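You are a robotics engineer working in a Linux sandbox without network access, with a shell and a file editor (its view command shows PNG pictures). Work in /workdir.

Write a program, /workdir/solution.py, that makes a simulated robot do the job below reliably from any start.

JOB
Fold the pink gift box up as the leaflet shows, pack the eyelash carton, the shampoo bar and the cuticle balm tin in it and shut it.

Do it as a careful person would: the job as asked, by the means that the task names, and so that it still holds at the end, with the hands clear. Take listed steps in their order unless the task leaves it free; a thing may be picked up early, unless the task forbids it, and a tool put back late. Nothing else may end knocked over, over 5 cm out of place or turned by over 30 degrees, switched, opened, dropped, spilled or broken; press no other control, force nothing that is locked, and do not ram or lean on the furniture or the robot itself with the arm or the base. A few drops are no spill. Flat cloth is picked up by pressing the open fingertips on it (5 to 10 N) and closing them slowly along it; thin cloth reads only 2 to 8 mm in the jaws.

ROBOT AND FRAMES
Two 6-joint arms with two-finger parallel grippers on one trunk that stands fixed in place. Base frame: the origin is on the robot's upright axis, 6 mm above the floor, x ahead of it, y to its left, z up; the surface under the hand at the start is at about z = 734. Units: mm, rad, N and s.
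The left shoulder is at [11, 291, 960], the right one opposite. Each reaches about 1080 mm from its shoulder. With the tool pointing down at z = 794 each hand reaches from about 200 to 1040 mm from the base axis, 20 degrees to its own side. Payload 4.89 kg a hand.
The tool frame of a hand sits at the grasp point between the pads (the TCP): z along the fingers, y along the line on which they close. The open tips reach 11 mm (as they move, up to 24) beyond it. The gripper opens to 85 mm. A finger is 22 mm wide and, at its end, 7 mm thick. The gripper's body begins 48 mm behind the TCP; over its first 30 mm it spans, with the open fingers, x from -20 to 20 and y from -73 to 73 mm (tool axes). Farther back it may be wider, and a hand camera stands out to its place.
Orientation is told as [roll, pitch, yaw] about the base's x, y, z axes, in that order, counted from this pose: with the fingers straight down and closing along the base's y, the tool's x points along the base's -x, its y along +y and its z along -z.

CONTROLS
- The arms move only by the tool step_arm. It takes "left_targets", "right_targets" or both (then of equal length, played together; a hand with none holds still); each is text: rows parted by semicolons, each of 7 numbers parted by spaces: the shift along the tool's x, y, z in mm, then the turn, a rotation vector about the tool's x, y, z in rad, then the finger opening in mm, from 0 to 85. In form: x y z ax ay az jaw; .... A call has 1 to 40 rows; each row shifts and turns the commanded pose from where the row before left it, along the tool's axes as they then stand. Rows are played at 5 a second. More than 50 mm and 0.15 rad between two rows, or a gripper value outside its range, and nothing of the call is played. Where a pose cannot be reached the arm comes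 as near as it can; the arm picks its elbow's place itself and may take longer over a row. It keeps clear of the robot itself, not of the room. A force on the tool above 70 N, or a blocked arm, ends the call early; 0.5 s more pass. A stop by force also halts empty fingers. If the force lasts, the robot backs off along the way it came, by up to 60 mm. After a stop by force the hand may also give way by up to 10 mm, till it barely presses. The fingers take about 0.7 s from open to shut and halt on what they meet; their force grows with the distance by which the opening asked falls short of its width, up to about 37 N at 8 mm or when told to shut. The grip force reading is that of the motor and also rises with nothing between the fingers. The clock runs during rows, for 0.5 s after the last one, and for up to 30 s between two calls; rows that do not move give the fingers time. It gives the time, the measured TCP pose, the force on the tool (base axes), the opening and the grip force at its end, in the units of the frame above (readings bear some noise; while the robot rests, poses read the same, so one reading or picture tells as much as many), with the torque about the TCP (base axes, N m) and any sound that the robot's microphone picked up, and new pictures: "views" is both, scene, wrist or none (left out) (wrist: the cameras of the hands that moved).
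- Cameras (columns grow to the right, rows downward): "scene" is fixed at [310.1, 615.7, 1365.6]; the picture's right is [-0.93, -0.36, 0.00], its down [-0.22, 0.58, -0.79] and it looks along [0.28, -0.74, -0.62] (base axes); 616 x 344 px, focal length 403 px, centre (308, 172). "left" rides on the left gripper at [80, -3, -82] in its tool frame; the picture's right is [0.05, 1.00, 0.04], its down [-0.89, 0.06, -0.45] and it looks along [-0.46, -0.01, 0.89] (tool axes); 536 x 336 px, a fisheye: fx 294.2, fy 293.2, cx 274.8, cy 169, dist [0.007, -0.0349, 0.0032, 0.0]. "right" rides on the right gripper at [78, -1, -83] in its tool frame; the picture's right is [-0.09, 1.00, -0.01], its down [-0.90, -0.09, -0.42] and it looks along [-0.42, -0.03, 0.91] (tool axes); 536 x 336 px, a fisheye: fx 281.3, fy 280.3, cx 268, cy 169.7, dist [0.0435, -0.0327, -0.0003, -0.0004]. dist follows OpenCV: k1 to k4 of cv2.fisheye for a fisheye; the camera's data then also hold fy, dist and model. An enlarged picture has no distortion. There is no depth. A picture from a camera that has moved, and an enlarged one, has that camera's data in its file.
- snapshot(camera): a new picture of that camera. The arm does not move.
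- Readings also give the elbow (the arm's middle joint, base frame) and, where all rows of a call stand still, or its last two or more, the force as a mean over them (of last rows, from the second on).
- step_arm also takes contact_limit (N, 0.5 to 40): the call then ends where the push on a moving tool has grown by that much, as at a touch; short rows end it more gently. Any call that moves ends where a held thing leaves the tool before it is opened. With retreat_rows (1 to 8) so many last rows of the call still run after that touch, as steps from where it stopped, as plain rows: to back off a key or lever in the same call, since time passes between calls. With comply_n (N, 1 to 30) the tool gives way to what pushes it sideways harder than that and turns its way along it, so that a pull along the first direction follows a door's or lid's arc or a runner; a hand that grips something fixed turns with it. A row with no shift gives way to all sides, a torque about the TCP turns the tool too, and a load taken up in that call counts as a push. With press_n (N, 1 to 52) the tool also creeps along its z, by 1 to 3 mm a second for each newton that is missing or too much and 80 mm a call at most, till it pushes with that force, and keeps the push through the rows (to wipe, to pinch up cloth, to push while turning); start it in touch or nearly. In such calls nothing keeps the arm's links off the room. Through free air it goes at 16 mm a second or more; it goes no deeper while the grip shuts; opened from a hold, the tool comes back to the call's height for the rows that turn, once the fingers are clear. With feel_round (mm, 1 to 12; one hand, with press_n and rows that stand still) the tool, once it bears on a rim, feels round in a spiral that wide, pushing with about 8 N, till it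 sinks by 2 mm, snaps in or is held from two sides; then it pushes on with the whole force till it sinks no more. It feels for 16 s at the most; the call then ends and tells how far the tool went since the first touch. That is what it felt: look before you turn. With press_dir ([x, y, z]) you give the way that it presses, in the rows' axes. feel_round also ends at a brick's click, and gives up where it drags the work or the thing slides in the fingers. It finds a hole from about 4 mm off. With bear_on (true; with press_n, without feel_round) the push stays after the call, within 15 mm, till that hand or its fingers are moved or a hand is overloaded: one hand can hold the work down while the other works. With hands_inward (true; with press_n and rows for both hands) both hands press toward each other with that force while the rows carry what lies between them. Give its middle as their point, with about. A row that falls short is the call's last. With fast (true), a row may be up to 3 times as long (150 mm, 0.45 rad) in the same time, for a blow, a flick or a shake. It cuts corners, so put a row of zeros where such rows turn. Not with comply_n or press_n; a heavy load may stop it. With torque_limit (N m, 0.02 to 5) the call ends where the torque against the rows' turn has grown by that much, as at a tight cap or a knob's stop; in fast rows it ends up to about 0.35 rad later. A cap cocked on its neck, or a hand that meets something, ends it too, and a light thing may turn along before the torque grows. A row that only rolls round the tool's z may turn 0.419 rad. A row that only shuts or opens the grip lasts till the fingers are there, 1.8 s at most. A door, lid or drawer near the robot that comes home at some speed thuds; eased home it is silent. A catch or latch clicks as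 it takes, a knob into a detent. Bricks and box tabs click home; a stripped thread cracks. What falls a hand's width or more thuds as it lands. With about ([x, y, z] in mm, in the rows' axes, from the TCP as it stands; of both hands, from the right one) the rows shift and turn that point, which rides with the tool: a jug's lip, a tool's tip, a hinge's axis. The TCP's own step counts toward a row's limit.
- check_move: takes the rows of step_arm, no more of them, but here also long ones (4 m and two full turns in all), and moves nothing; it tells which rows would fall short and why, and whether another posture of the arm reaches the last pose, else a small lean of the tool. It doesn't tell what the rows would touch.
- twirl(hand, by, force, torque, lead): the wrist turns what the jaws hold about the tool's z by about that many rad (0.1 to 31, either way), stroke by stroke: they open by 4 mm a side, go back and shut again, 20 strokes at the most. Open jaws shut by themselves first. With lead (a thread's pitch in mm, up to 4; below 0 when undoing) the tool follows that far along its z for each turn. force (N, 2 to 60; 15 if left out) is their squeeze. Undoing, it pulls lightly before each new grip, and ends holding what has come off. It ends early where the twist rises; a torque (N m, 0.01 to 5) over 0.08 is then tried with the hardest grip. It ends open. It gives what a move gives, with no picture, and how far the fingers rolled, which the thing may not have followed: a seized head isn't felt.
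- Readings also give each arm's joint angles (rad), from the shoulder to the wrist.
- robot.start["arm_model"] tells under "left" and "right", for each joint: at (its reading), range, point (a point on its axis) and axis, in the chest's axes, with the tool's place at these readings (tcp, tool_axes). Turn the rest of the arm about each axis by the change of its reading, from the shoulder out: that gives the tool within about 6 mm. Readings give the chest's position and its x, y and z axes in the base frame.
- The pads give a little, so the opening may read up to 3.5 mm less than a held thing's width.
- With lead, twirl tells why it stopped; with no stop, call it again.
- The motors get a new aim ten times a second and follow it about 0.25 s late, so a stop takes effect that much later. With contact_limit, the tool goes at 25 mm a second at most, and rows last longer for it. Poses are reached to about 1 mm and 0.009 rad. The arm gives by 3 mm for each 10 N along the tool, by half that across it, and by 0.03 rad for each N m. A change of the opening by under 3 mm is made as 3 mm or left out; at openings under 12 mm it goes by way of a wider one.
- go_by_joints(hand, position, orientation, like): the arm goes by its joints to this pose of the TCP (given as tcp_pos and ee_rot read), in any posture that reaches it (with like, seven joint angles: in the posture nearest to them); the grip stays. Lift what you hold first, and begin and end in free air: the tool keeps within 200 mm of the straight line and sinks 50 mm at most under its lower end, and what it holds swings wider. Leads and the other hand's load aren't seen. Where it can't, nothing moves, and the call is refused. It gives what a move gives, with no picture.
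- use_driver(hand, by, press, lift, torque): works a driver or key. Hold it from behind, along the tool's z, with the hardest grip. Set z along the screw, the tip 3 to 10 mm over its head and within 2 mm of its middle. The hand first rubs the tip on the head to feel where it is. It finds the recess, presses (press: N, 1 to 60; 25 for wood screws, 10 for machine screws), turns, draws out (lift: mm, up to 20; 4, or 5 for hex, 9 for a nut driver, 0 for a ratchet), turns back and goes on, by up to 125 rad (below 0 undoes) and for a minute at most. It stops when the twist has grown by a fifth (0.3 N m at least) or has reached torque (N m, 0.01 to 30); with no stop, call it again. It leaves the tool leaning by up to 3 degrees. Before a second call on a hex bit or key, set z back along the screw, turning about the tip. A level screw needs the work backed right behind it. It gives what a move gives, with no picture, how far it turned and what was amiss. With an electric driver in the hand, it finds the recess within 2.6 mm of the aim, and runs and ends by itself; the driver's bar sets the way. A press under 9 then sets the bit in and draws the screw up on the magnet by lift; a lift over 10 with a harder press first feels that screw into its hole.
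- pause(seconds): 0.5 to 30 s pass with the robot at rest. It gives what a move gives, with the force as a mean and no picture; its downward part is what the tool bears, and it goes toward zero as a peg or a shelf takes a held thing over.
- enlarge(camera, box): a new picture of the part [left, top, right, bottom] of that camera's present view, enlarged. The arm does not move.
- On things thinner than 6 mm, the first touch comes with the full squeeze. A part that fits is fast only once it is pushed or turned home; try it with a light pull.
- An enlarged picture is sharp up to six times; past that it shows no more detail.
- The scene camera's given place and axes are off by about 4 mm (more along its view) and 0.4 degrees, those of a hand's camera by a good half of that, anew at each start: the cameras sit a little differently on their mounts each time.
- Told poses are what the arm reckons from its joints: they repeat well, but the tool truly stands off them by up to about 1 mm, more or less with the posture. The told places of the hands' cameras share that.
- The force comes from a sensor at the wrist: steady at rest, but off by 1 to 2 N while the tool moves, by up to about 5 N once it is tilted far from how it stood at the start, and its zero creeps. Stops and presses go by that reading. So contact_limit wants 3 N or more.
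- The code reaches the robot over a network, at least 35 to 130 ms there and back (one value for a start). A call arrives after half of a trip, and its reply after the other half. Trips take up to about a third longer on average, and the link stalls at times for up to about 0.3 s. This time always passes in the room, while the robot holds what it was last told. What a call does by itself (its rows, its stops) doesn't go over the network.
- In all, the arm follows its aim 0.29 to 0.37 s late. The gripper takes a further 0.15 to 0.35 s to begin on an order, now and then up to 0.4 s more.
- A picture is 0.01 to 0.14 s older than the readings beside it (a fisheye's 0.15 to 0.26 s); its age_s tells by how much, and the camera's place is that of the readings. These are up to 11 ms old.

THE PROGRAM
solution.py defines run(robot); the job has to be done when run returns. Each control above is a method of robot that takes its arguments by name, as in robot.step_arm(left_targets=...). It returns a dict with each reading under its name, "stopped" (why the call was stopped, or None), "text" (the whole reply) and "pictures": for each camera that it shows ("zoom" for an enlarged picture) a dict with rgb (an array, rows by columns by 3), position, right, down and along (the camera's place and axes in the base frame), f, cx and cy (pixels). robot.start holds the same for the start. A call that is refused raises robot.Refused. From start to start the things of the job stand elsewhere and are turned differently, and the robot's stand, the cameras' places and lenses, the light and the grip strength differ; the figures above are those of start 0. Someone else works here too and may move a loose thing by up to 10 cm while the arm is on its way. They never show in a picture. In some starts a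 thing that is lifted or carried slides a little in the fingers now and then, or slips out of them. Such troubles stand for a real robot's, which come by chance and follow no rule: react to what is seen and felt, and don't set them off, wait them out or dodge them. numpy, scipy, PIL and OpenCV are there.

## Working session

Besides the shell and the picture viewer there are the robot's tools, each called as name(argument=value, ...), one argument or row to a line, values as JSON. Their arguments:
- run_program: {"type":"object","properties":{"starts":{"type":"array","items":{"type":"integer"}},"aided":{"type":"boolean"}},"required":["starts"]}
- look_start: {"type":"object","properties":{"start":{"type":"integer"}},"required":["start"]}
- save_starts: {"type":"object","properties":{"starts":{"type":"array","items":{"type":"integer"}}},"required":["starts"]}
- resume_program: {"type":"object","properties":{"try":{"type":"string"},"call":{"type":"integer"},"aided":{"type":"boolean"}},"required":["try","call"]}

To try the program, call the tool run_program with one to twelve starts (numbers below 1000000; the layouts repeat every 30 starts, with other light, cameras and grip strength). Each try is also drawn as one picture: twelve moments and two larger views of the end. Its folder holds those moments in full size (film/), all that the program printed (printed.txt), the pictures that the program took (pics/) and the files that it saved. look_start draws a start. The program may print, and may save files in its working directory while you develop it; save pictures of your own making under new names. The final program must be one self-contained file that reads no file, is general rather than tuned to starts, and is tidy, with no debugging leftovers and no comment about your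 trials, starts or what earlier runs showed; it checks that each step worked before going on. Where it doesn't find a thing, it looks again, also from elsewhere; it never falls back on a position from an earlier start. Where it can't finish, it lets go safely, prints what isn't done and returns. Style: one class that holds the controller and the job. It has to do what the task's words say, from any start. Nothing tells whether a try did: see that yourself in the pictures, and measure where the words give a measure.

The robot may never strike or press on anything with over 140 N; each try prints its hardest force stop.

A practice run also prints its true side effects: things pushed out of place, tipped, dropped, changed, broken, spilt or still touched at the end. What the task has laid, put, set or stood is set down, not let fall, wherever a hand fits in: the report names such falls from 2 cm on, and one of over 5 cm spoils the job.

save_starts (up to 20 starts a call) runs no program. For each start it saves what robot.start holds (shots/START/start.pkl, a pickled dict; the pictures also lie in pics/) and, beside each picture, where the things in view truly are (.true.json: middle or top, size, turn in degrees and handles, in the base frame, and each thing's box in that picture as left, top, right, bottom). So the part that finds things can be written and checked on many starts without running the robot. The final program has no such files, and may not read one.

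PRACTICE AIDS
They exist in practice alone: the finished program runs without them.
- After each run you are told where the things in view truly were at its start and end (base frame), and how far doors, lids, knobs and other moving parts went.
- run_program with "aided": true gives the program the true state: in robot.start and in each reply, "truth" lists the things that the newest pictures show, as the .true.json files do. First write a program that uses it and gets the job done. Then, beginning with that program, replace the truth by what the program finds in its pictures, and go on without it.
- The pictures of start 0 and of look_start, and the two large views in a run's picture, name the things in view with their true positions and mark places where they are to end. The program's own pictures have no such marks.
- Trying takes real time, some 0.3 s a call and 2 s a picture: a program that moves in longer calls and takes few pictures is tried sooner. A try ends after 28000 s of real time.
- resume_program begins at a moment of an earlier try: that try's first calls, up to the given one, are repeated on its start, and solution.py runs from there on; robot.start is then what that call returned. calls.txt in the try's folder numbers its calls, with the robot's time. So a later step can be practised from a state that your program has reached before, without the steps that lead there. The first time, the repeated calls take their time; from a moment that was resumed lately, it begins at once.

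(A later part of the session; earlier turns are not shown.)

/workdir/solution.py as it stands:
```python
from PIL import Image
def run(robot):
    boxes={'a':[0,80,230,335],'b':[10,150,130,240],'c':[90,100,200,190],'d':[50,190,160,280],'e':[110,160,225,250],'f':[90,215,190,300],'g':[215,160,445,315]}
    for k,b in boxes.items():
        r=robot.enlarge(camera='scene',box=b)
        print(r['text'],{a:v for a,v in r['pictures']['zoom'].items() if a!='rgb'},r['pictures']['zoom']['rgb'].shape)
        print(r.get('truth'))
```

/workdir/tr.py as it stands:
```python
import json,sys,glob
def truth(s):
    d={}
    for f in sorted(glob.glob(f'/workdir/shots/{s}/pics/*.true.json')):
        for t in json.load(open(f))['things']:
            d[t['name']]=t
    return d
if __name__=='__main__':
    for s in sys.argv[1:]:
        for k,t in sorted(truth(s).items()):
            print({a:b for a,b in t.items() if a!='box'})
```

```bash
cd /workdir && ls runs/002_start10/* && cut -c1-400 runs/002_start10/printed.txt | head; cat runs/002_start10/calls.txt
```

```text
runs/002_start10/calls.txt
runs/002_start10/film.png
runs/002_start10/printed.txt
runs/002_start10/solution.py

runs/002_start10/film:
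00_0s.png
01_0s.png
02_0s.png
03_0s.png
04_0s.png
05_0s.png
06_1s.png
07_1s.png
08_1s.png
09_1s.png
10_1s.png
11_1s.png

runs/002_start10/pics:
000_left.json
000_left.png
000_right.json
000_right.png
000_scene.json
000_scene.png
001_zoom.json
001_zoom.png
002_zoom.json
002_zoom.png
003_zoom.json
003_zoom.png
004_zoom.json
004_zoom.png
005_zoom.json
005_zoom.png
006_zoom.json
006_zoom.png
007_zoom.json
007_zoom.png
1.35 times; it has an f, cx and cy of its own {'position': array([ 831.7,  725.9, 1372.3]), 'right': array([-0.9955,  0.0948,  0.    ]), 'down': array([ 0.0527,  0.5536, -0.8311]), 'along': array([-0.0788, -0.8274, -0.5561]), 'f': 587.6, 'cx': 415.5, 'cy': 124.1, 'age_s': 0.083} (344, 616, 3)
[{'name': 'pink gift box', 'centre': [668.0, 1.0, 742.0], 'size': [186.0, 108.0, 3.0], 'yaw': -84.0, 'tilt': 0, 'foot_top_z': [740.0, 743.0]}, {'name': 'eyelash carton', 'centre': [547.0, -307.0, 754.0], 'size': [100.0, 48.0, 15.0], 'yaw': -86.0, 'tilt': 0, 'foot_top_z': [747.0, 762.0]}, {'name': 'pink gift box inside', 'top': [672.0, 2.0, 743.0], 'size': [142.0, 81.0], 'yaw': -84.0}, {'name': 'sh
3.82 times; it has an f, cx and cy of its own {'position': array([ 831.7,  725.9, 1372.3]), 'right': array([-0.9955,  0.0948,  0.    ]), 'down': array([ 0.0527,  0.5536, -0.8311]), 'along': array([-0.0788, -0.8274, -0.5561]), 'f': 1664.9, 'cx': 1177.2, 'cy': 84.1, 'age_s': 0.064} (344, 616, 3)
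[{'name': 'pink gift box', 'centre': [668.0, 1.0, 742.0], 'size': [186.0, 108.0, 3.0], 'yaw': -84.0, 'tilt': 0, 'foot_top_z': [740.0, 743.0]}, {'name': 'eyelash carton', 'centre': [547.0, -307.0, 754.0], 'size': [100.0, 48.0, 15.0], 'yaw': -86.0, 'tilt': 0, 'foot_top_z': [747.0, 762.0]}, {'name': 'pink gift box inside', 'top': [672.0, 2.0, 743.0], 'size': [142.0, 81.0], 'yaw': -84.0}, {'name': 'sh
3.82 times; it has an f, cx and cy of its own {'position': array([ 831.7,  725.9, 1372.3]), 'right': array([-0.9955,  0.0948,  0.    ]), 'down': array([ 0.0527,  0.5536, -0.8311]), 'along': array([-0.0788, -0.8274, -0.5561]), 'f': 1664.9, 'cx': 931.0, 'cy': 275.2, 'age_s': 0.087} (344, 616, 3)
[{'name': 'pink gift box', 'centre': [668.0, 1.0, 742.0], 'size': [186.0, 108.0, 3.0], 'yaw': -84.0, 'tilt': 0, 'foot_top_z': [740.0, 743.0]}, {'name': 'eyelash carton', 'centre': [547.0, -307.0, 754.0], 'size': [100.0, 48.0, 15.0], 'yaw': -86.0, 'tilt': 0, 'foot_top_z': [747.0, 762.0]}, {'name': 'pink gift box inside', 'top': [672.0, 2.0, 743.0], 'size': [142.0, 81.0], 'yaw': -84.0}, {'name': 'sh
3.82 times; it has an f, cx and cy of its own {'position': array([ 831.7,  725.9, 1372.3]), 'right': array([-0.9955,  0.0948,  0.    ]), 'down': array([ 0.0527,  0.5536, -0.8311]), 'along': array([-0.0788, -0.8274, -0.5561]), 'f': 1664.9, 'cx': 1083.9, 'cy': -68.8, 'age_s': 0.091} (344, 616, 3)
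[{'name': 'pink gift box', 'centre': [668.0, 1.0, 742.0], 'size': [186.0, 108.0, 3.0], 'yaw': -84.0, 'tilt': 0, 'foot_top_z': [740.0, 743.0]}, {'name': 'eyelash carton', 'centre': [547.0, -307.0, 754.0], 'size': [100.0, 48.0, 15.0], 'yaw': -86.0, 'tilt': 0, 'foot_top_z': [747.0, 762.0]}, {'name': 'pink gift box inside', 'top': [672.0, 2.0, 743.0], 'size': [142.0, 81.0], 'yaw': -84.0}, {'name': 'sh
3.82 times; it has an f, cx and cy of its own {'position': array([ 831.7,  725.9, 1372.3]), 'right': array([-0.9955,  0.0948,  0.    ]), 'down': array([ 0.0527,  0.5536, -0.8311]), 'along': array([-0.0788, -0.8274, -0.5561]), 'f': 1664.9, 'cx': 845.0, 'cy': 45.9, 'age_s': 0.071} (344, 616, 3)
[{'name': 'pink gift box', 'centre': [668.0, 1.0, 742.0], 'size': [186.0, 108.0, 3.0], 'yaw': -84.0, 'tilt': 0, 'foot_top_z': [740.0, 743.0]}, {'name': 'eyelash carton', 'centre': [547.0, -307.0, 754.0], 'size': [100.0, 48.0, 15.0], 'yaw': -86.0, 'tilt': 0, 'foot_top_z': [747.0, 762.0]}, {'name': 'pink gift box inside', 'top': [672.0, 2.0, 743.0], 'size': [142.0, 81.0], 'yaw': -84.0}, {'name': 'sh
1 0.1 s enlarge
2 0.1 s enlarge
3 0.2 s enlarge
4 0.3 s enlarge
5 0.4 s enlarge
6 0.4 s enlarge
7 0.5 s enlarge
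```

```bash
cd /workdir && cat > mont.py <<'E'
import sys
from PIL import Image
def mont(files,out,cols=2,scale=1):
    ims=[Image.open(f).convert('RGB') for f in files]
    w=max(i.width for i in ims);h=max(i.height for i in ims)
    rows=(len(ims)+cols-1)//cols
    W=Image.new('RGB',(w*cols,h*rows))
    for k,i in enumerate(ims): W.paste(i,(w*(k%cols),h*(k//cols)))
    if scale!=1: W=W.resize((int(W.width*scale),int(W.height*scale)),Image.LANCZOS)
    W.save(out)
if __name__=='__main__':
    mont(sys.argv[3:],'/workdir/pics/m.png',int(sys.argv[1]),float(sys.argv[2]))
E
python3 mont.py 2 1.3 runs/002_start10/pics/00[2-7]_zoom.png
```

```text
(no output)
```

View /workdir/pics/m.png

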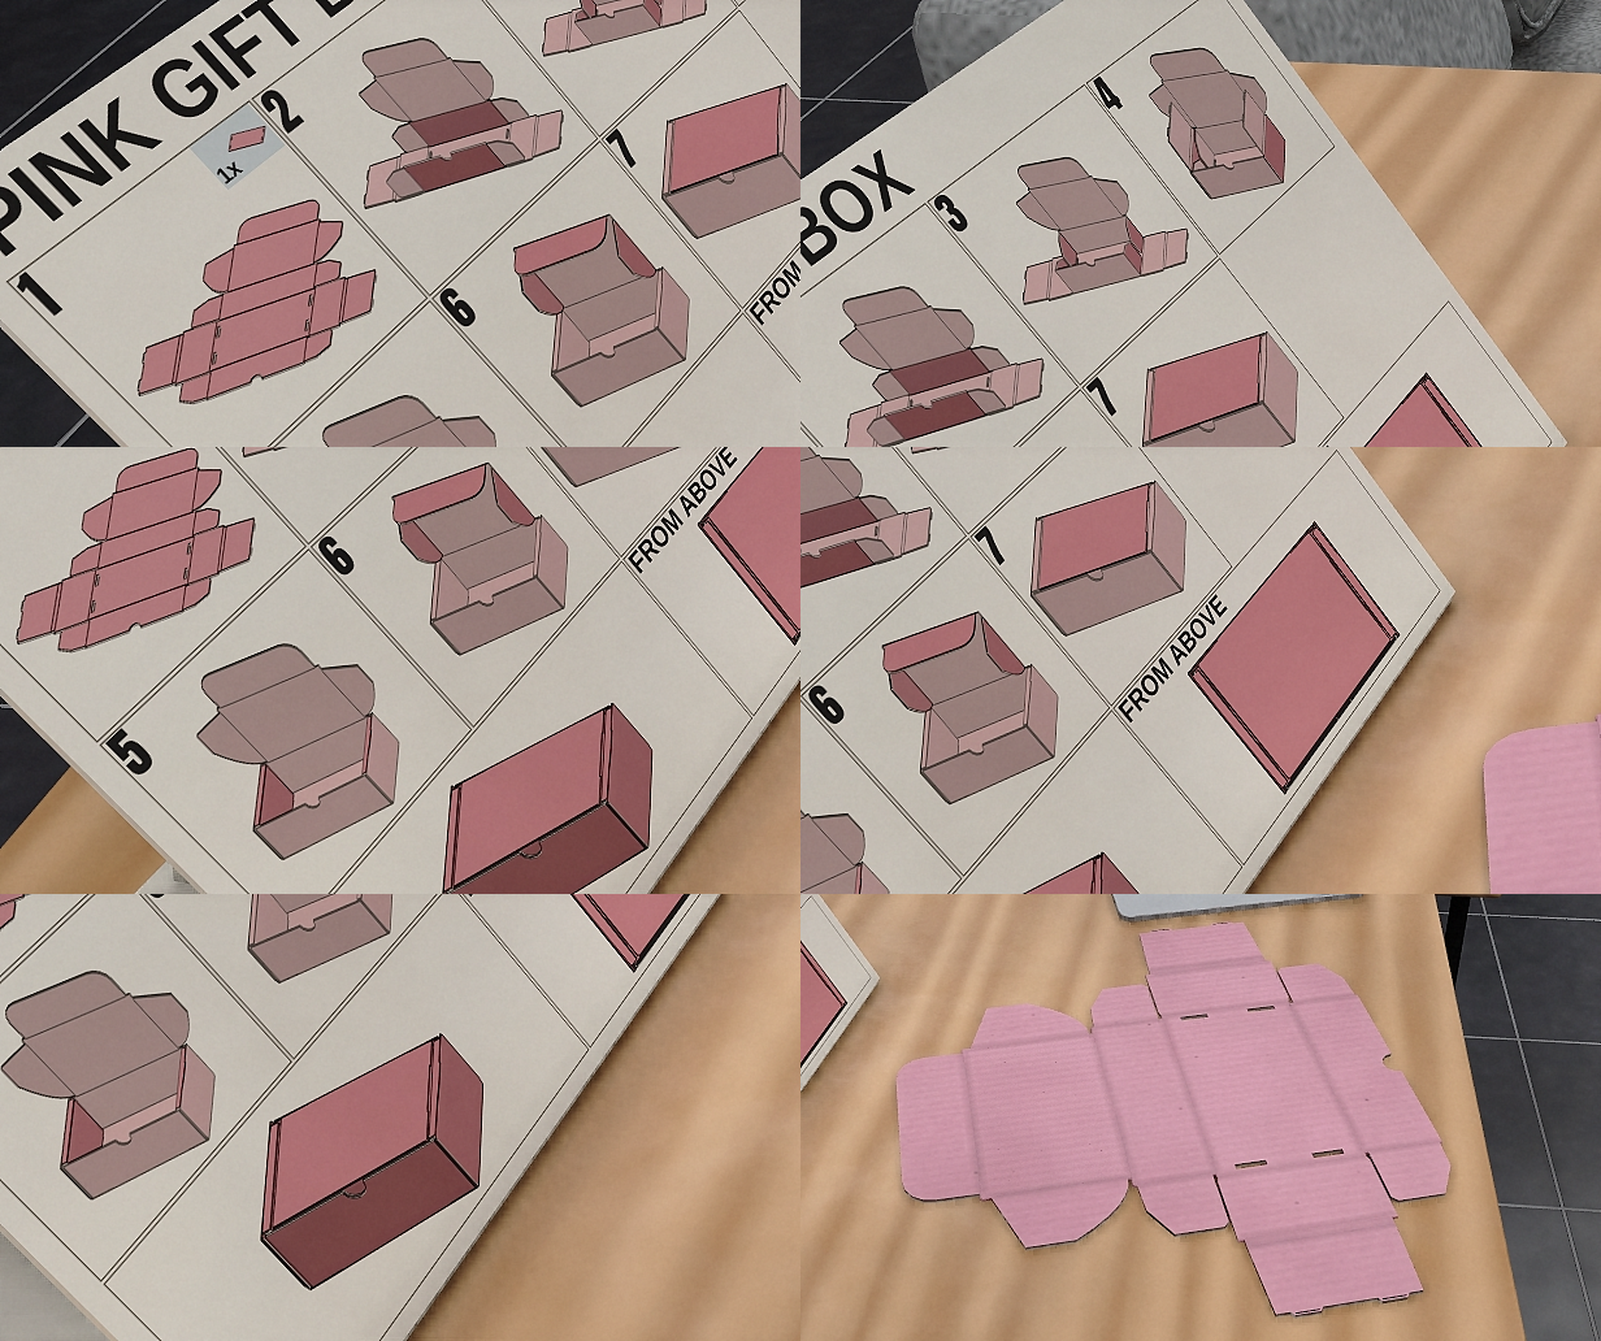

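```bash
cd /workdir && cat > rect.py <<'E'
import numpy as np, cv2, json
from PIL import Image
def load(p):
    c=json.load(open(p+'.json'));c['rgb']=np.array(Image.open(p+'.png').convert('RGB'));return c
def project(c,P):
    d=P-np.array(c['position']);x=d@np.array(c['right']);y=d@np.array(c['down']);z=d@np.array(c['along'])
    if c.get('model')=='fisheye':
        r=np.hypot(x,y)+1e-9;th=np.arctan2(r,z);k=c['dist'];t2=th*th
        td=th*(1+t2*(k[0]+t2*(k[1]+t2*(k[2]+t2*k[3]))))
        return np.stack([c['cx']+c['f']*td*x/r,c['cy']+c['fy']*td*y/r],-1)
    return np.stack([c['cx']+c['f']*x/z,c['cy']+c.get('fy',c['f'])*y/z],-1)
def rectify(c,o,yaw,xr,yr,s):
    a=np.radians(yaw);ex=np.array([np.cos(a),np.sin(a),0]);ey=np.array([-np.sin(a),np.cos(a),0])
    X,Y=np.meshgrid(np.arange(xr[1],xr[0],-1/s),np.arange(yr[1],yr[0],-1/s),indexing='ij')
    P=np.array(o)+X[...,None]*ex+Y[...,None]*ey
    uv=project(c,P).astype(np.float32)-0.5
    return cv2.remap(c['rgb'],uv[...,0],uv[...,1],cv2.INTER_CUBIC)
E
python3 - <<'E'
from tr import truth
import numpy as np
acc={}
for s in range(20):
    t=truth(s);b=t['pink gift box'];a=np.radians(b['yaw']+90);R=np.array([[np.cos(a),np.sin(a),0],[-np.sin(a),np.cos(a),0],[0,0,1]])
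    for k,v in t.items():
        if 'pivot' in v:
            acc.setdefault(k,[]).append(np.r_[R@(np.array(v['centre'])-b['centre']),R@(np.array(v['pivot'])-b['centre']),R@v['axis'],R@(np.array(v.get('handles',[b['centre']])[0])-b['centre']),v['shut_open']])
        elif 'box' not in k and k not in('eyelash carton','shampoo bar','cuticle balm tin'):
            print(s,k,np.round(R@(np.array(v['centre'])-b['centre'])),v['size'],v['yaw']-b['yaw'],v.get('foot_top_z'))
np.set_printoptions(suppress=True,linewidth=200,precision=1)
for k,v in sorted(acc.items()): print(k[14:],len(v),np.mean(v,0))
E
```

```text
0 gift goods board [-203. -283.    2.] [148.0, 238.0, 6.0] 234.0 [734.0, 740.0]
1 gift goods board [ -90. -351.    1.] [148.0, 252.0, 6.0] 84.0 [732.0, 738.0]
3 gift goods board [ 267. -255.    1.] [139.0, 244.0, 6.0] 287.0 [747.0, 753.0]
4 gift goods board [-105. -446.    1.] [149.0, 244.0, 6.0] 49.0 [733.0, 738.0]
5 gift goods board [ 296. -384.    1.] [143.0, 262.0, 6.0] 136.0 [745.0, 751.0]
6 gift goods board [ 105. -314.    2.] [132.0, 262.0, 6.0] 5.0 [742.0, 747.0]
7 gift goods board [-194. -312.    1.] [133.0, 265.0, 6.0] 50.0 [743.0, 749.0]
8 gift goods board [ 121. -318.    2.] [149.0, 234.0, 6.0] 75.0 [744.0, 750.0]
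10 gift goods board [ -61. -310.    2.] [142.0, 238.0, 6.0] 179.0 [740.0, 747.0]
11 gift goods board [ 111. -469.    1.] [131.0, 232.0, 6.0] -36.0 [748.0, 754.0]
12 gift goods board [ 231. -235.    2.] [149.0, 258.0, 6.0] 189.0 [748.0, 754.0]
13 gift goods board [ 391. -309.    2.] [139.0, 243.0, 6.0] -63.0 [736.0, 742.0]
14 gift goods board [-149. -341.    2.] [136.0, 233.0, 6.0] -67.0 [737.0, 743.0]
15 gift goods board [-186. -254.    1.] [145.0, 242.0, 6.0] -98.0 [737.0, 743.0]
18 gift goods board [  64. -458.    2.] [146.0, 269.0, 6.0] -3.0 [739.0, 744.0]
19 gift goods board [ 115. -364.    2.] [144.0, 259.0, 6.0] 182.0 [731.0, 737.0]
back wall 20 [83.7  0.   0.  54.   0.   0.   0.  -1.   0.   0.   0.   0.  90.   0. ]
front wall 19 [-83.2   0.    0.  -53.9  -0.    0.   -0.    1.    0.    0.    0.    0.   90.    0. ]
left back ear 15 [ 82.2 113.7   0.   84.2  89.8   0.    1.   -0.    0.   78.3 131.7   0.   90.    0. ]
left front ear 18 [-82.2 113.7   0.  -84.3  89.9   0.    1.   -0.    0.  -78.3 131.9   0.   90.    0. ]
left inner wall 15 [  0.1 188.2   0.    0.  159.2   0.    1.   -0.    0.    0.3 209.6   0.   90.    0. ]
left lid wing 11 [166.  103.5   0.  163.7  81.9   0.    1.   -0.    0.  176.9 123.8   0.   90.    0. ]
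left outer wall 20 [ -0.  123.    0.   -0.1  93.3   0.    1.    0.    0.    0.    0.    0.   90.    0. ]
left wall top 19 [  0.1 155.8   0.   -0.1 152.3   0.    1.   -0.    0.    0.    0.    0.   90.    0. ]
lid 8 [165.5   0.    0.  112.9   0.    0.   -0.   -1.    0.    0.    0.    0.   90.    0. ]
right back ear 10 [  82.5 -113.3    0.    84.6  -89.7    0.    -1.    -0.     0.    78.7 -131.7    0.    90.     0. ]
right front ear 11 [ -81.9 -113.8    0.   -84.2  -90.1    0.    -1.    -0.     0.   -78.  -132.2    0.    90.     0. ]
right inner wall 8 [   0.4 -188.3    0.     0.4 -159.1    0.    -1.    -0.     0.     0.7 -209.5    0.    90.     0. ]
right lid wing 3 [ 166.1 -103.     0.   163.9  -81.2    0.    -1.    -0.     0.   177.1 -123.3    0.    90.     0. ]
right outer wall 13 [   0.3 -123.1    0.     0.2  -93.3    0.    -1.    -0.     0.     0.     0.     0.    90.     0. ]
right wall top 10 [   0.4 -155.9    0.     0.6 -152.2    0.    -1.    -0.     0.     0.     0.     0.    90.     0. ]
tuck flap 4 [243.7   0.6   0.  217.6   1.    0.   -0.   -1.    0.  261.9   0.8   0.   90.    0. ]
```

```bash
cd /workdir && cat > lib.py <<'E'
import numpy as np, cv2, pickle
from scipy.spatial.transform import Rotation as Rot
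from PIL import Image
np.set_printoptions(suppress=True,precision=1,linewidth=200)
DOWN=np.diag([-1.,1.,-1.])
def rx(d): return Rot.from_euler('x',d,degrees=True).as_matrix()
def ry(d): return Rot.from_euler('y',d,degrees=True).as_matrix()
def rz(d): return Rot.from_euler('z',d,degrees=True).as_matrix()
class Dev:
    def __init__(s,robot):
        s.robot=robot;s.last=dict(robot.start);s.cmd={};s.jaw={};s.T={};s.n=0
        for h in('left','right'):
            s.cmd[h]=s.pose(h);s.jaw[h]=min(85,max(0,s.last[h+'_gripper_width']))
        s.note(robot.start)
    def note(s,r):
        s.last.update(r)
        for t in r.get('truth') or []: s.T[t['name'].replace('pink gift box ','')]=t
        return r
    def pose(s,h):
        return np.array(s.last[h+'_tcp_pos'],float),Rot.from_euler('xyz',s.last[h+'_ee_rot']).as_matrix()@DOWN
    def force(s,h): return np.array(s.last[h+'_contact_force'])
    def move(s,step=45,turn=.14,**kw):
        """left=/right=[(p,R,jaw),...] waypoints"""
        ways={h:kw.pop(h) for h in('left','right') if h in kw}
        n=max(map(len,ways.values()))
        poses={h:[] for h in ways};cur={h:(*s.cmd[h],s.jaw[h]) for h in ways}
        for i in range(n):
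            k=1;seg={}
            for h,w in ways.items():
                p,R,j=w[min(i,len(w)-1)];p0,R0,j0=cur[h]
                p=p0 if p is None else np.array(p,float);R=R0 if R is None else R;j=j0 if j is None else j
                rv=Rot.from_matrix(R0.T@R).as_rotvec()
                k=max(k,int(np.ceil(np.linalg.norm(p-p0)/step)),int(np.ceil(np.linalg.norm(rv)/turn)))
                seg[h]=(p0,R0,p,rv,j);cur[h]=(p,R,j)
            for h,(p0,R0,p,rv,j) in seg.items():
                for t in np.arange(1,k+1)/k: poses[h].append((p0+t*(p-p0),R0@Rot.from_rotvec(t*rv).as_matrix(),j))
        n=len(next(iter(poses.values())));views=kw.pop('views',None)
        for a in range(0,n,40):
            args=dict(kw)
            if views and a+40>=n: args['views']=views
            for h in poses:
                rows=[];p0,R0=s.cmd[h]
                for p,R,j in poses[h][a:a+40]:
                    rows.append(' '.join('%.5f'%v for v in[*R0.T@(p-p0),*Rot.from_matrix(R0.T@R).as_rotvec(),j]));p0,R0=p,R
                args[h+'_targets']=';'.join(rows);s.cmd[h]=(p0,R0);s.jaw[h]=j
            r=s.note(s.robot.step_arm(**args));s.n+=1
            if r['stopped'] or 'press_n' in kw or 'comply_n' in kw:
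                for h in poses: s.cmd[h]=s.pose(h)
            if r['stopped']:
                print('  [%d] stopped:'%s.n,r['stopped']);break
        return r
    def snap(s,c):
        s.n+=1;return s.note(s.robot.snapshot(camera=c))['pictures'][c]
    def zoom(s,c,box):
        s.n+=1;return s.note(s.robot.enlarge(camera=c,box=[int(v) for v in box]))['pictures']['zoom']
E
cat > mk.sh <<'E'
#!/bin/bash
cd /workdir; cat lib.py "$@" > solution.py
E
chmod +x mk.sh
cat > e1.py <<'E'
def run(robot):
    d=Dev(robot)
    b=d.T['pink gift box'];o=np.array(b['centre']);B=rz(b['yaw']+90)
    R=B@ry(26)@DOWN
    p=o+B@[70,0,420]-R@[80,0,-82]
    r=d.move(left=[(p,R,85)],views='both');print(r['text'])
    d.zoom('left',[120,20,420,208])
    d.zoom('left',[120,100,420,288])
    p=o+B@[-200,0,150]
    R=B@rz(90)@DOWN
    r=d.move(left=[(o+[0,0,100],R,85)],views='both');print(r['text'])
    d.zoom('scene',[260,60,480,240])
    r=d.move(left=[(o+[0,0,100],R,0)],views='both');print(r['text'])
    d.zoom('scene',[260,60,480,240])
    d.zoom('scene',[320,170,420,230])
    R=B@DOWN
    r=d.move(left=[(o+[0,0,100],R,0)]);print(r['text'])
    d.zoom('scene',[260,60,480,240])
    d.zoom('scene',[320,170,420,230])
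    d.move(left=[(o+[0,0,35],R,0)])
    r=d.move(left=[(o+[0,0,15],R,0)],step=2,contact_limit=4);print(r['text'])
    for i in range(3):
        r=d.move(left=[(None,None,0)]*2);print(d.pose('left')[0],d.force('left'))
    for i in range(4):
        r=d.move(left=[(d.cmd['left'][0]-[0,0,1],None,0)]*3);print(d.cmd['left'][0],d.pose('left')[0],d.force('left'))
    for i in range(3):
        r=d.move(left=[(None,None,0)]*2);print(d.pose('left')[0],d.force('left'))
    r=d.move(right=[(None,None,0)]*2);print(d.pose('left')[0],d.force('left'))
    r=d.move(left=[(o+[0,0,100],R,0)]);print(d.cmd['left'][0],d.pose('left')[0],d.force('left'))
E
./mk.sh e1.py
```

```text
(no output)
```

run_program(
  starts=[10],
  aided=true,
)

```text
start 10: the program ran to its end; ended at 29 s after 25 calls; force stops 0; side effects: none; picture: runs/003_start10/film.png
truly, at the start (base frame, mm): pink gift box middle [668.0, 1.0, 742.0], turned -84.0 degrees; eyelash carton middle [547.0, -307.0, 754.0], turned -86.0 degrees; pink gift box inside top [672.0, 2.0, 743.0], turned -84.0 degrees; shampoo bar middle [642.0, -318.0, 756.0], turned -88.0 degrees; cuticle balm tin middle [708.0, -327.0, 756.0], turned 59.0 degrees; gift goods board middle [640.0, -314.0, 744.0], turned 95.0 degrees; pink gift box left wall top middle [653.0, 156.0, 742.0], turned to 0.0 degrees (shut 90.0, open 0.0); pink gift box left inner wall middle [650.0, 189.0, 742.0], turned to 0.0 degrees (shut 90.0, open 0.0); pink gift box left outer wall middle [656.0, 124.0, 742.0], turned to -0.0 degrees (shut 90.0, open 0.0); pink gift box left front ear middle [575.0, 106.0, 742.0], turned to -0.0 degrees (shut 90.0, open 0.0); pink gift box left back ear middle [739.0, 122.0, 742.0], turned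 to 0.0 degrees (shut 90.0, open 0.0); pink gift box left lid wing middle [823.0, 120.0, 742.0], turned to 0.0 degrees (shut 90.0, open 0.0); pink gift box front wall middle [585.0, -7.0, 742.0], turned to 0.0 degrees (shut 90.0, open 0.0); pink gift box right inner wall middle [686.0, -186.0, 742.0], turned to 0.0 degrees (shut 90.0, open 0.0); pink gift box back wall middle [751.0, 9.0, 742.0], turned to -0.0 degrees (shut 90.0, open 0.0); pink gift box right wall top middle [683.0, -154.0, 742.0], turned to 0.0 degrees (shut 90.0, open 0.0)
truly, at the end (base frame, mm): pink gift box middle [668.0, 1.0, 742.0], turned -84.0 degrees; eyelash carton middle [547.0, -307.0, 754.0], turned -86.0 degrees; pink gift box inside top [672.0, 1.0, 743.0], turned -84.0 degrees; shampoo bar middle [642.0, -318.0, 756.0], turned -88.0 degrees; cuticle balm tin middle [708.0, -327.0, 756.0], turned 59.0 degrees; pink gift box front wall middle [585.0, -7.0, 742.0], turned to 0.0 degrees (shut 90.0, open 0.0); pink gift box back wall middle [751.0, 9.0, 742.0], turned to -0.0 degrees (shut 90.0, open 0.0); pink gift box right outer wall middle [680.0, -121.0, 742.0], turned to 0.0 degrees (shut 90.0, open 0.0); pink gift box left outer wall middle [656.0, 123.0, 742.0], turned to 0.0 degrees (shut 90.0, open 0.0); pink gift box right back ear middle [761.0, -104.0, 742.0], turned to 0.0 degrees (shut 90.0, open 0.0); pink gift box right front ear middle [597.0, -120.0, 742.0], turned to 0.0 degrees (shut 90.0, open 0.0); pink gift box left back ear middle [738.0, 122.0, 742.0], turned to 0.0 degrees (shut 90.0, open 0.0); pink gift box left front ear middle [575.0, 106.0, 742.0], turned to 0.0 degrees (shut 90.0, open 0.0); pink gift box right wall top middle [683.0, -154.0, 742.0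], turned to -0.0 degrees (shut 90.0, open 0.0); pink gift box left wall top middle [653.0, 156.0, 742.0], turned to -0.0 degrees (shut 90.0, open 0.0); pink gift box lid middle [832.0, 17.0, 742.0], turned to 0.0 degrees (shut 90.0, open 0.0)
truly, parts that move: pink gift box left wall top turns from 90 (shut) to 0 (open) degrees: 0 at the start, 0 to 0 on the way, -0 at the end; pink gift box left inner wall turns from 90 (shut) to 0 (open) degrees: 0 at the start, 0 to 0 on the way, -0 at the end; pink gift box left outer wall turns from 90 (shut) to 0 (open) degrees: -0 at the start, -0 to -0 on the way, 0 at the end; pink gift box left front ear turns from 90 (shut) to 0 (open) degrees: -0 at the start, -0 to -0 on the way, 0 at the end; pink gift box left back ear turns from 90 (shut) to 0 (open) degrees: 0 at the start, 0 to 0 on the way, 0 at the end; pink gift box left lid wing turns from 90 (shut) to 0 (open) degrees: 0 at the start, 0 to 0 on the way, 0 at the end; pink gift box front wall turns from 90 (shut) to 0 (open) degrees: 0 at the start, 0 to 0 on the way, 0 at the end; pink gift box right inner wall turns from 90 (shut) to 0 (open) degrees: 0 at the start, 0 to 0 on the way, 0 at the end
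axes: [[1.0, 0.0, 0.0], [0.0, 1.0, 0.0], [0.0, 0.0, 1.0]]
clock: 10.4
left_tcp_pos: [660.0, 44.2, 833.5]
left_ee_rot: [-0.009, -0.117, 0.078]
left_contact_force: [0.1, -0.2, 0.1]
left_wrist_torque: [0.02, 0.03, -0.01]
left_gripper_width: 0.0
left_finger_force: 22.3
left_joint angles: [0.384, 0.651, 0.0, 1.564, 2.323, 1.614, 0.461]
left_elbow: [295.9, 317.0, 1298.0]
right_tcp_pos: [660.8, -432.5, 1020.4]
right_ee_rot: [0.002, 0.0, -0.002]
right_contact_force: [0.1, 0.0, -0.3]
right_wrist_torque: [-0.02, 0.02, 0.0]
right_gripper_width: 85.3
right_finger_force: 0.0
right_joint angles: [-0.246, 0.258, 0.0, 1.592, 1.852, 1.569, -0.244]
right_elbow: [167.0, -439.8, 1370.9]
left joints allow a turn about the tool's z of: [3.491, -2.443]
chest position: [-0.1, -0.1, 959.9]
chest axes: [[1.0, 0.0, 0.0], [0.0, 1.0, 0.0], [0.0, 0.0, 1.0]]
  [13] stopped: stopped in row 3 (left hand): the force on the tool changed by as much as was asked; the commanded pose now lies on the row's line, as far along as the tool got
clock: 13.0
left_tcp_pos: [667.6, 44.6, 768.3]
left_ee_rot: [-0.011, -0.117, 0.08]
left_contact_force: [0.4, -0.6, 1.1]
left_wrist_torque: [0.05, 0.04, 0.01]
left_gripper_width: 0.0
left_finger_force: 21.1
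left_joint angles: [0.379, 0.761, 0.0, 1.569, 2.44, 1.614, 0.457]
left_elbow: [330.1, 305.0, 1267.9]
right_tcp_pos: [660.8, -432.4, 1020.5]
right_ee_rot: [0.002, 0.0, -0.002]
right_contact_force: [-0.2, 0.2, -0.3]
right_wrist_torque: [-0.04, -0.02, 0.0]
right_gripper_width: 85.3
right_finger_force: 0.1
right_joint angles: [-0.246, 0.258, 0.0, 1.592, 1.852, 1.569, -0.244]
right_elbow: [167.0, -439.8, 1370.9]
left joints allow a turn about the tool's z of: [3.491, -2.443]
chest position: [-0.1, -0.1, 959.9]
chest axes: [[1.0, 0.0, 0.0], [0.0, 1.0, 0.0], [0.0, 0.0, 1.0]]
stopped in row 3 (left hand): the force on the tool changed by as much as was asked; the commanded pose now lies on the row's line, as far along as the tool got
[667.6  44.6 768.3] [ 0.3 -0.3  1.1]
[667.6  44.6 768.3] [ 0.1 -0.4  1.1]
[667.6  44.6 768.3] [ 0.3 -0.6  1. ]
[667.6  44.6 767.3] [667.6  44.6 768.2] [ 0.2 -0.4  3.2]
[667.6  44.6 766.3] [667.6  44.6 768.1] [-0.4  0.1  5.4]
[667.6  44.6 765.3] [667.6  44.6 768.1] [-1.2  0.3  7.4]
[667.6  44.6 764.3] [667.6  44.6 768. ] [-1.6  0.6  9.7]
[667.6  44.6 768. ] [-1.5  0.8  9.4]
[667.6  44.6 768. ] [-1.3  0.9  9.5]
[667.6  44.6 768. ] [-1.4  0.7  9.7]
[667.7  44.6 768. ] [-1.6  0.8  9.5]
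[668.   1. 842.] [668.1   0.7 841.4] [ 0.4  0.3 -0.3]
```

```bash
cd /workdir && grep -v "^right\|^chest" runs/003_start10/printed.txt | head -50; ls runs/003_start10/pics/*.png; python3 mont.py 3 1 $(ls runs/003_start10/pics/*.png | tail -n +4)
```

```text
clock: 1.8
left_tcp_pos: [740.9, 52.0, 1055.1]
left_ee_rot: [-0.007, 0.337, 0.079]
left_contact_force: [-1.2, 0.6, -0.6]
left_wrist_torque: [-0.09, -0.15, 0.05]
left_gripper_width: 85.3
left_finger_force: 0.1
left_joint angles: [0.283, 1.084, 0.0, 0.077, 0.848, 1.447, 0.344]
left_elbow: [419.1, 309.0, 1159.2]
left hand out of reach, approached as far as the arm can: row 4 (row 4: joint 3 at its end (1 is at the shoulder); short by 11.0 mm and 0.017 rad)
left joints allow a turn about the tool's z of: [3.316, -2.618]
clock: 5.1
left_tcp_pos: [660.2, 44.3, 833.5]
left_ee_rot: [-0.117, 0.011, 1.648]
left_contact_force: [0.9, -0.3, 0.3]
left_wrist_torque: [0.03, 0.14, 0.01]
left_gripper_width: 85.3
left_finger_force: 0.1
left_joint angles: [0.384, 0.651, 0.0, 1.562, 2.325, 1.614, 2.03]
left_elbow: [295.9, 317.0, 1298.0]
left joints allow a turn about the tool's z of: [5.061, -0.873]
clock: 7.1
left_tcp_pos: [660.2, 44.2, 833.5]
left_ee_rot: [-0.117, 0.01, 1.654]
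left_contact_force: [0.9, -0.6, 0.4]
left_mean force: [0.81, -0.38, 0.45]
left_wrist_torque: [0.09, 0.15, 0.02]
left_gripper_width: 0.0
left_finger_force: 22.2
left_joint angles: [0.384, 0.653, 0.0, 1.562, 2.323, 1.614, 2.037]
left_elbow: [295.9, 317.0, 1298.0]
left joints allow a turn about the tool's z of: [5.061, -0.873]
clock: 10.4
left_tcp_pos: [660.0, 44.2, 833.5]
left_ee_rot: [-0.009, -0.117, 0.078]
left_contact_force: [0.1, -0.2, 0.1]
left_wrist_torque: [0.02, 0.03, -0.01]
left_gripper_width: 0.0
left_finger_force: 22.3
left_joint angles: [0.384, 0.651, 0.0, 1.564, 2.323, 1.614, 0.461]
left_elbow: [295.9, 317.0, 1298.0]
left joints allow a turn about the tool's z of: [3.491, -2.443]
  [13] stopped: stopped in row 3 (left hand): the force on the tool changed by as much as was asked; the commanded pose now lies on the row's line, as far along as the tool got
clock: 13.0
left_tcp_pos: [667.6, 44.6, 768.3]
left_ee_rot: [-0.011, -0.117, 0.08]
left_contact_force: [0.4, -0.6, 1.1]
left_wrist_torque: [0.05, 0.04, 0.01]
left_gripper_width: 0.0
left_finger_force: 21.1
runs/003_start10/pics/000_left.png
runs/003_start10/pics/000_right.png
runs/003_start10/pics/000_scene.png
runs/003_start10/pics/001_left.png
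runs/003_start10/pics/001_scene.png
runs/003_start10/pics/002_zoom.png
runs/003_start10/pics/003_zoom.png
runs/003_start10/pics/004_left.png
runs/003_start10/pics/004_scene.png
runs/003_start10/pics/005_zoom.png
runs/003_start10/pics/006_left.png
runs/003_start10/pics/006_scene.png
runs/003_start10/pics/007_zoom.png
runs/003_start10/pics/008_zoom.png
runs/003_start10/pics/010_zoom.png
runs/003_start10/pics/011_zoom.png
```

View /workdir/pics/m.png

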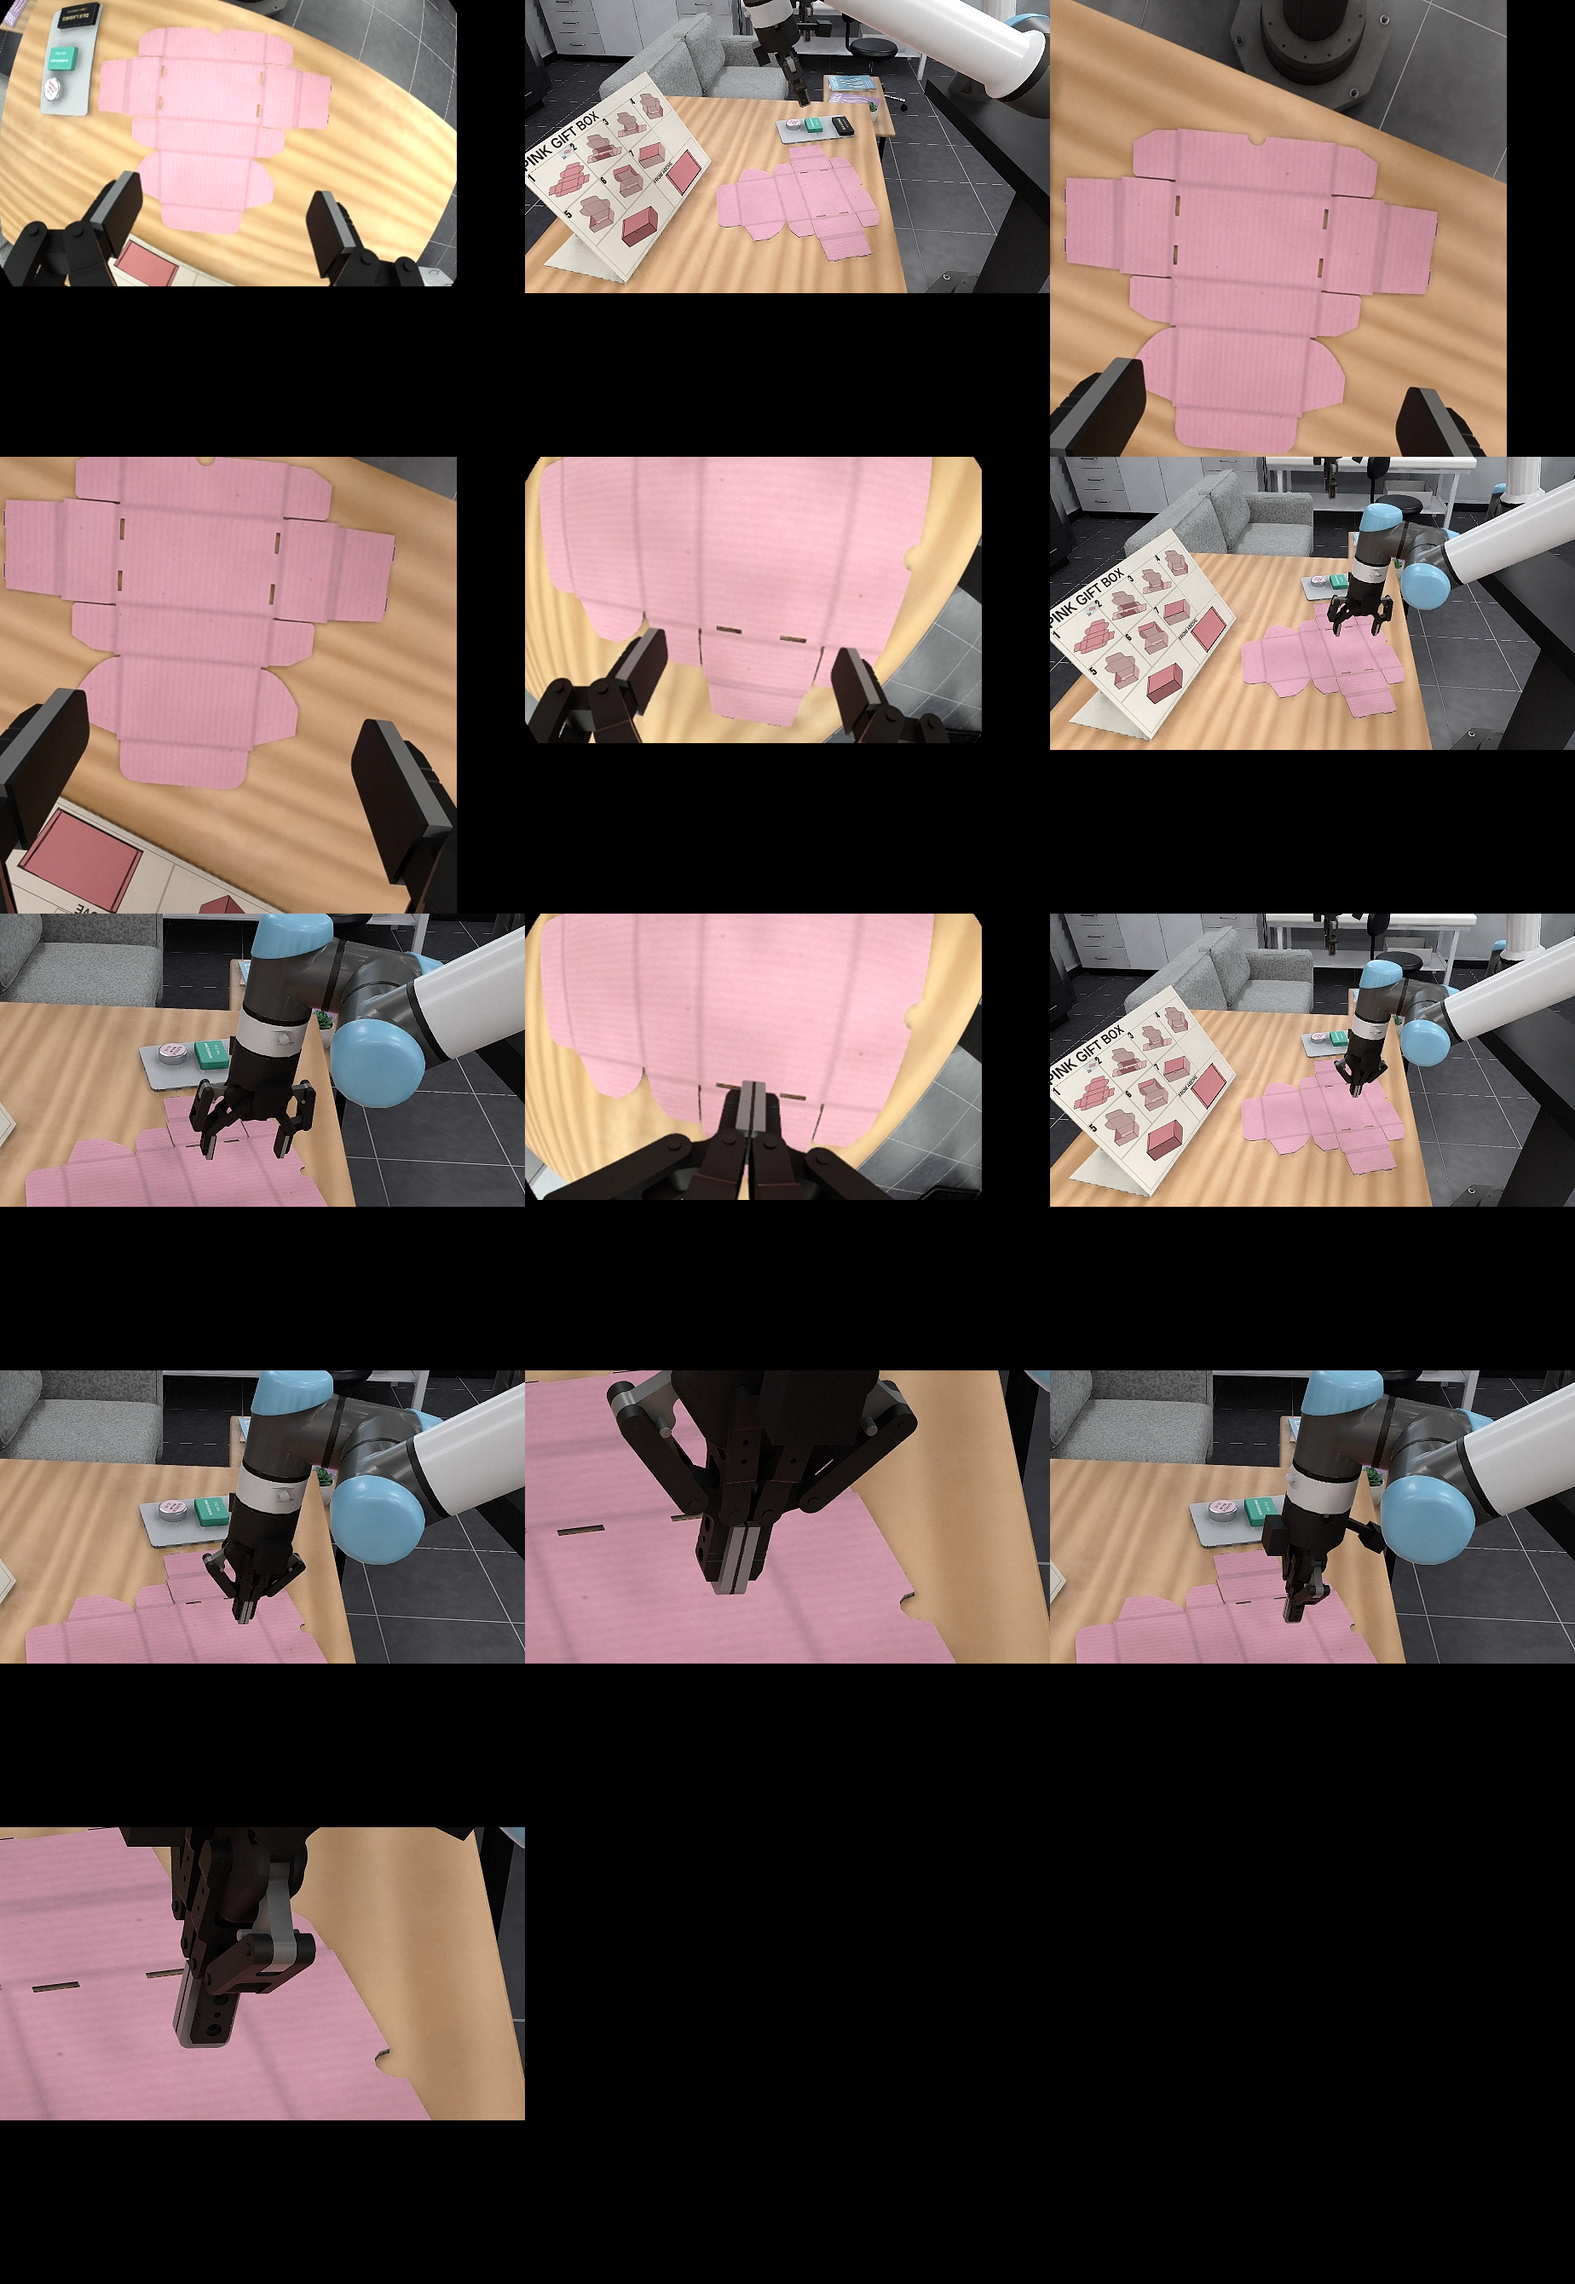

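```bash
cd /workdir && python3 - <<'E'
from rect import *
c=load('runs/003_start10/pics/003_zoom');c2=load('runs/003_start10/pics/002_zoom')
print({k:v for k,v in c.items() if k!='rgb'},c['rgb'].shape)
s=3
im=rectify(c2,[668,1,743],6,(-130,290),(-240,240),s)
for x in range(-120,290,20):
    y=int((290-x)*s);cv2.line(im,(0,y),(12,y),(0,0,255));cv2.putText(im,str(x),(14,y+4),0,.4,(0,0,255))
    for yy in range(-220,240,20): cv2.circle(im,(int((240-yy)*s),y),1,(0,0,255))
for yy in range(-220,240,20):
    x=int((240-yy)*s);cv2.putText(im,str(yy),(x-12,14),0,.4,(0,0,255))
Image.fromarray(im).save('pics/m.png')
E
```

```text
{'position': [695.5, 48.1, 1156.5], 'right': [-0.1819, 0.9833, -0.0051], 'down': [0.9736, 0.1809, 0.1397], 'along': [0.1383, 0.0204, -0.9902], 'f': 415.9, 'cx': 271.8, 'cy': 221.0, 'age_s': 0.19} (536, 536, 3)
```

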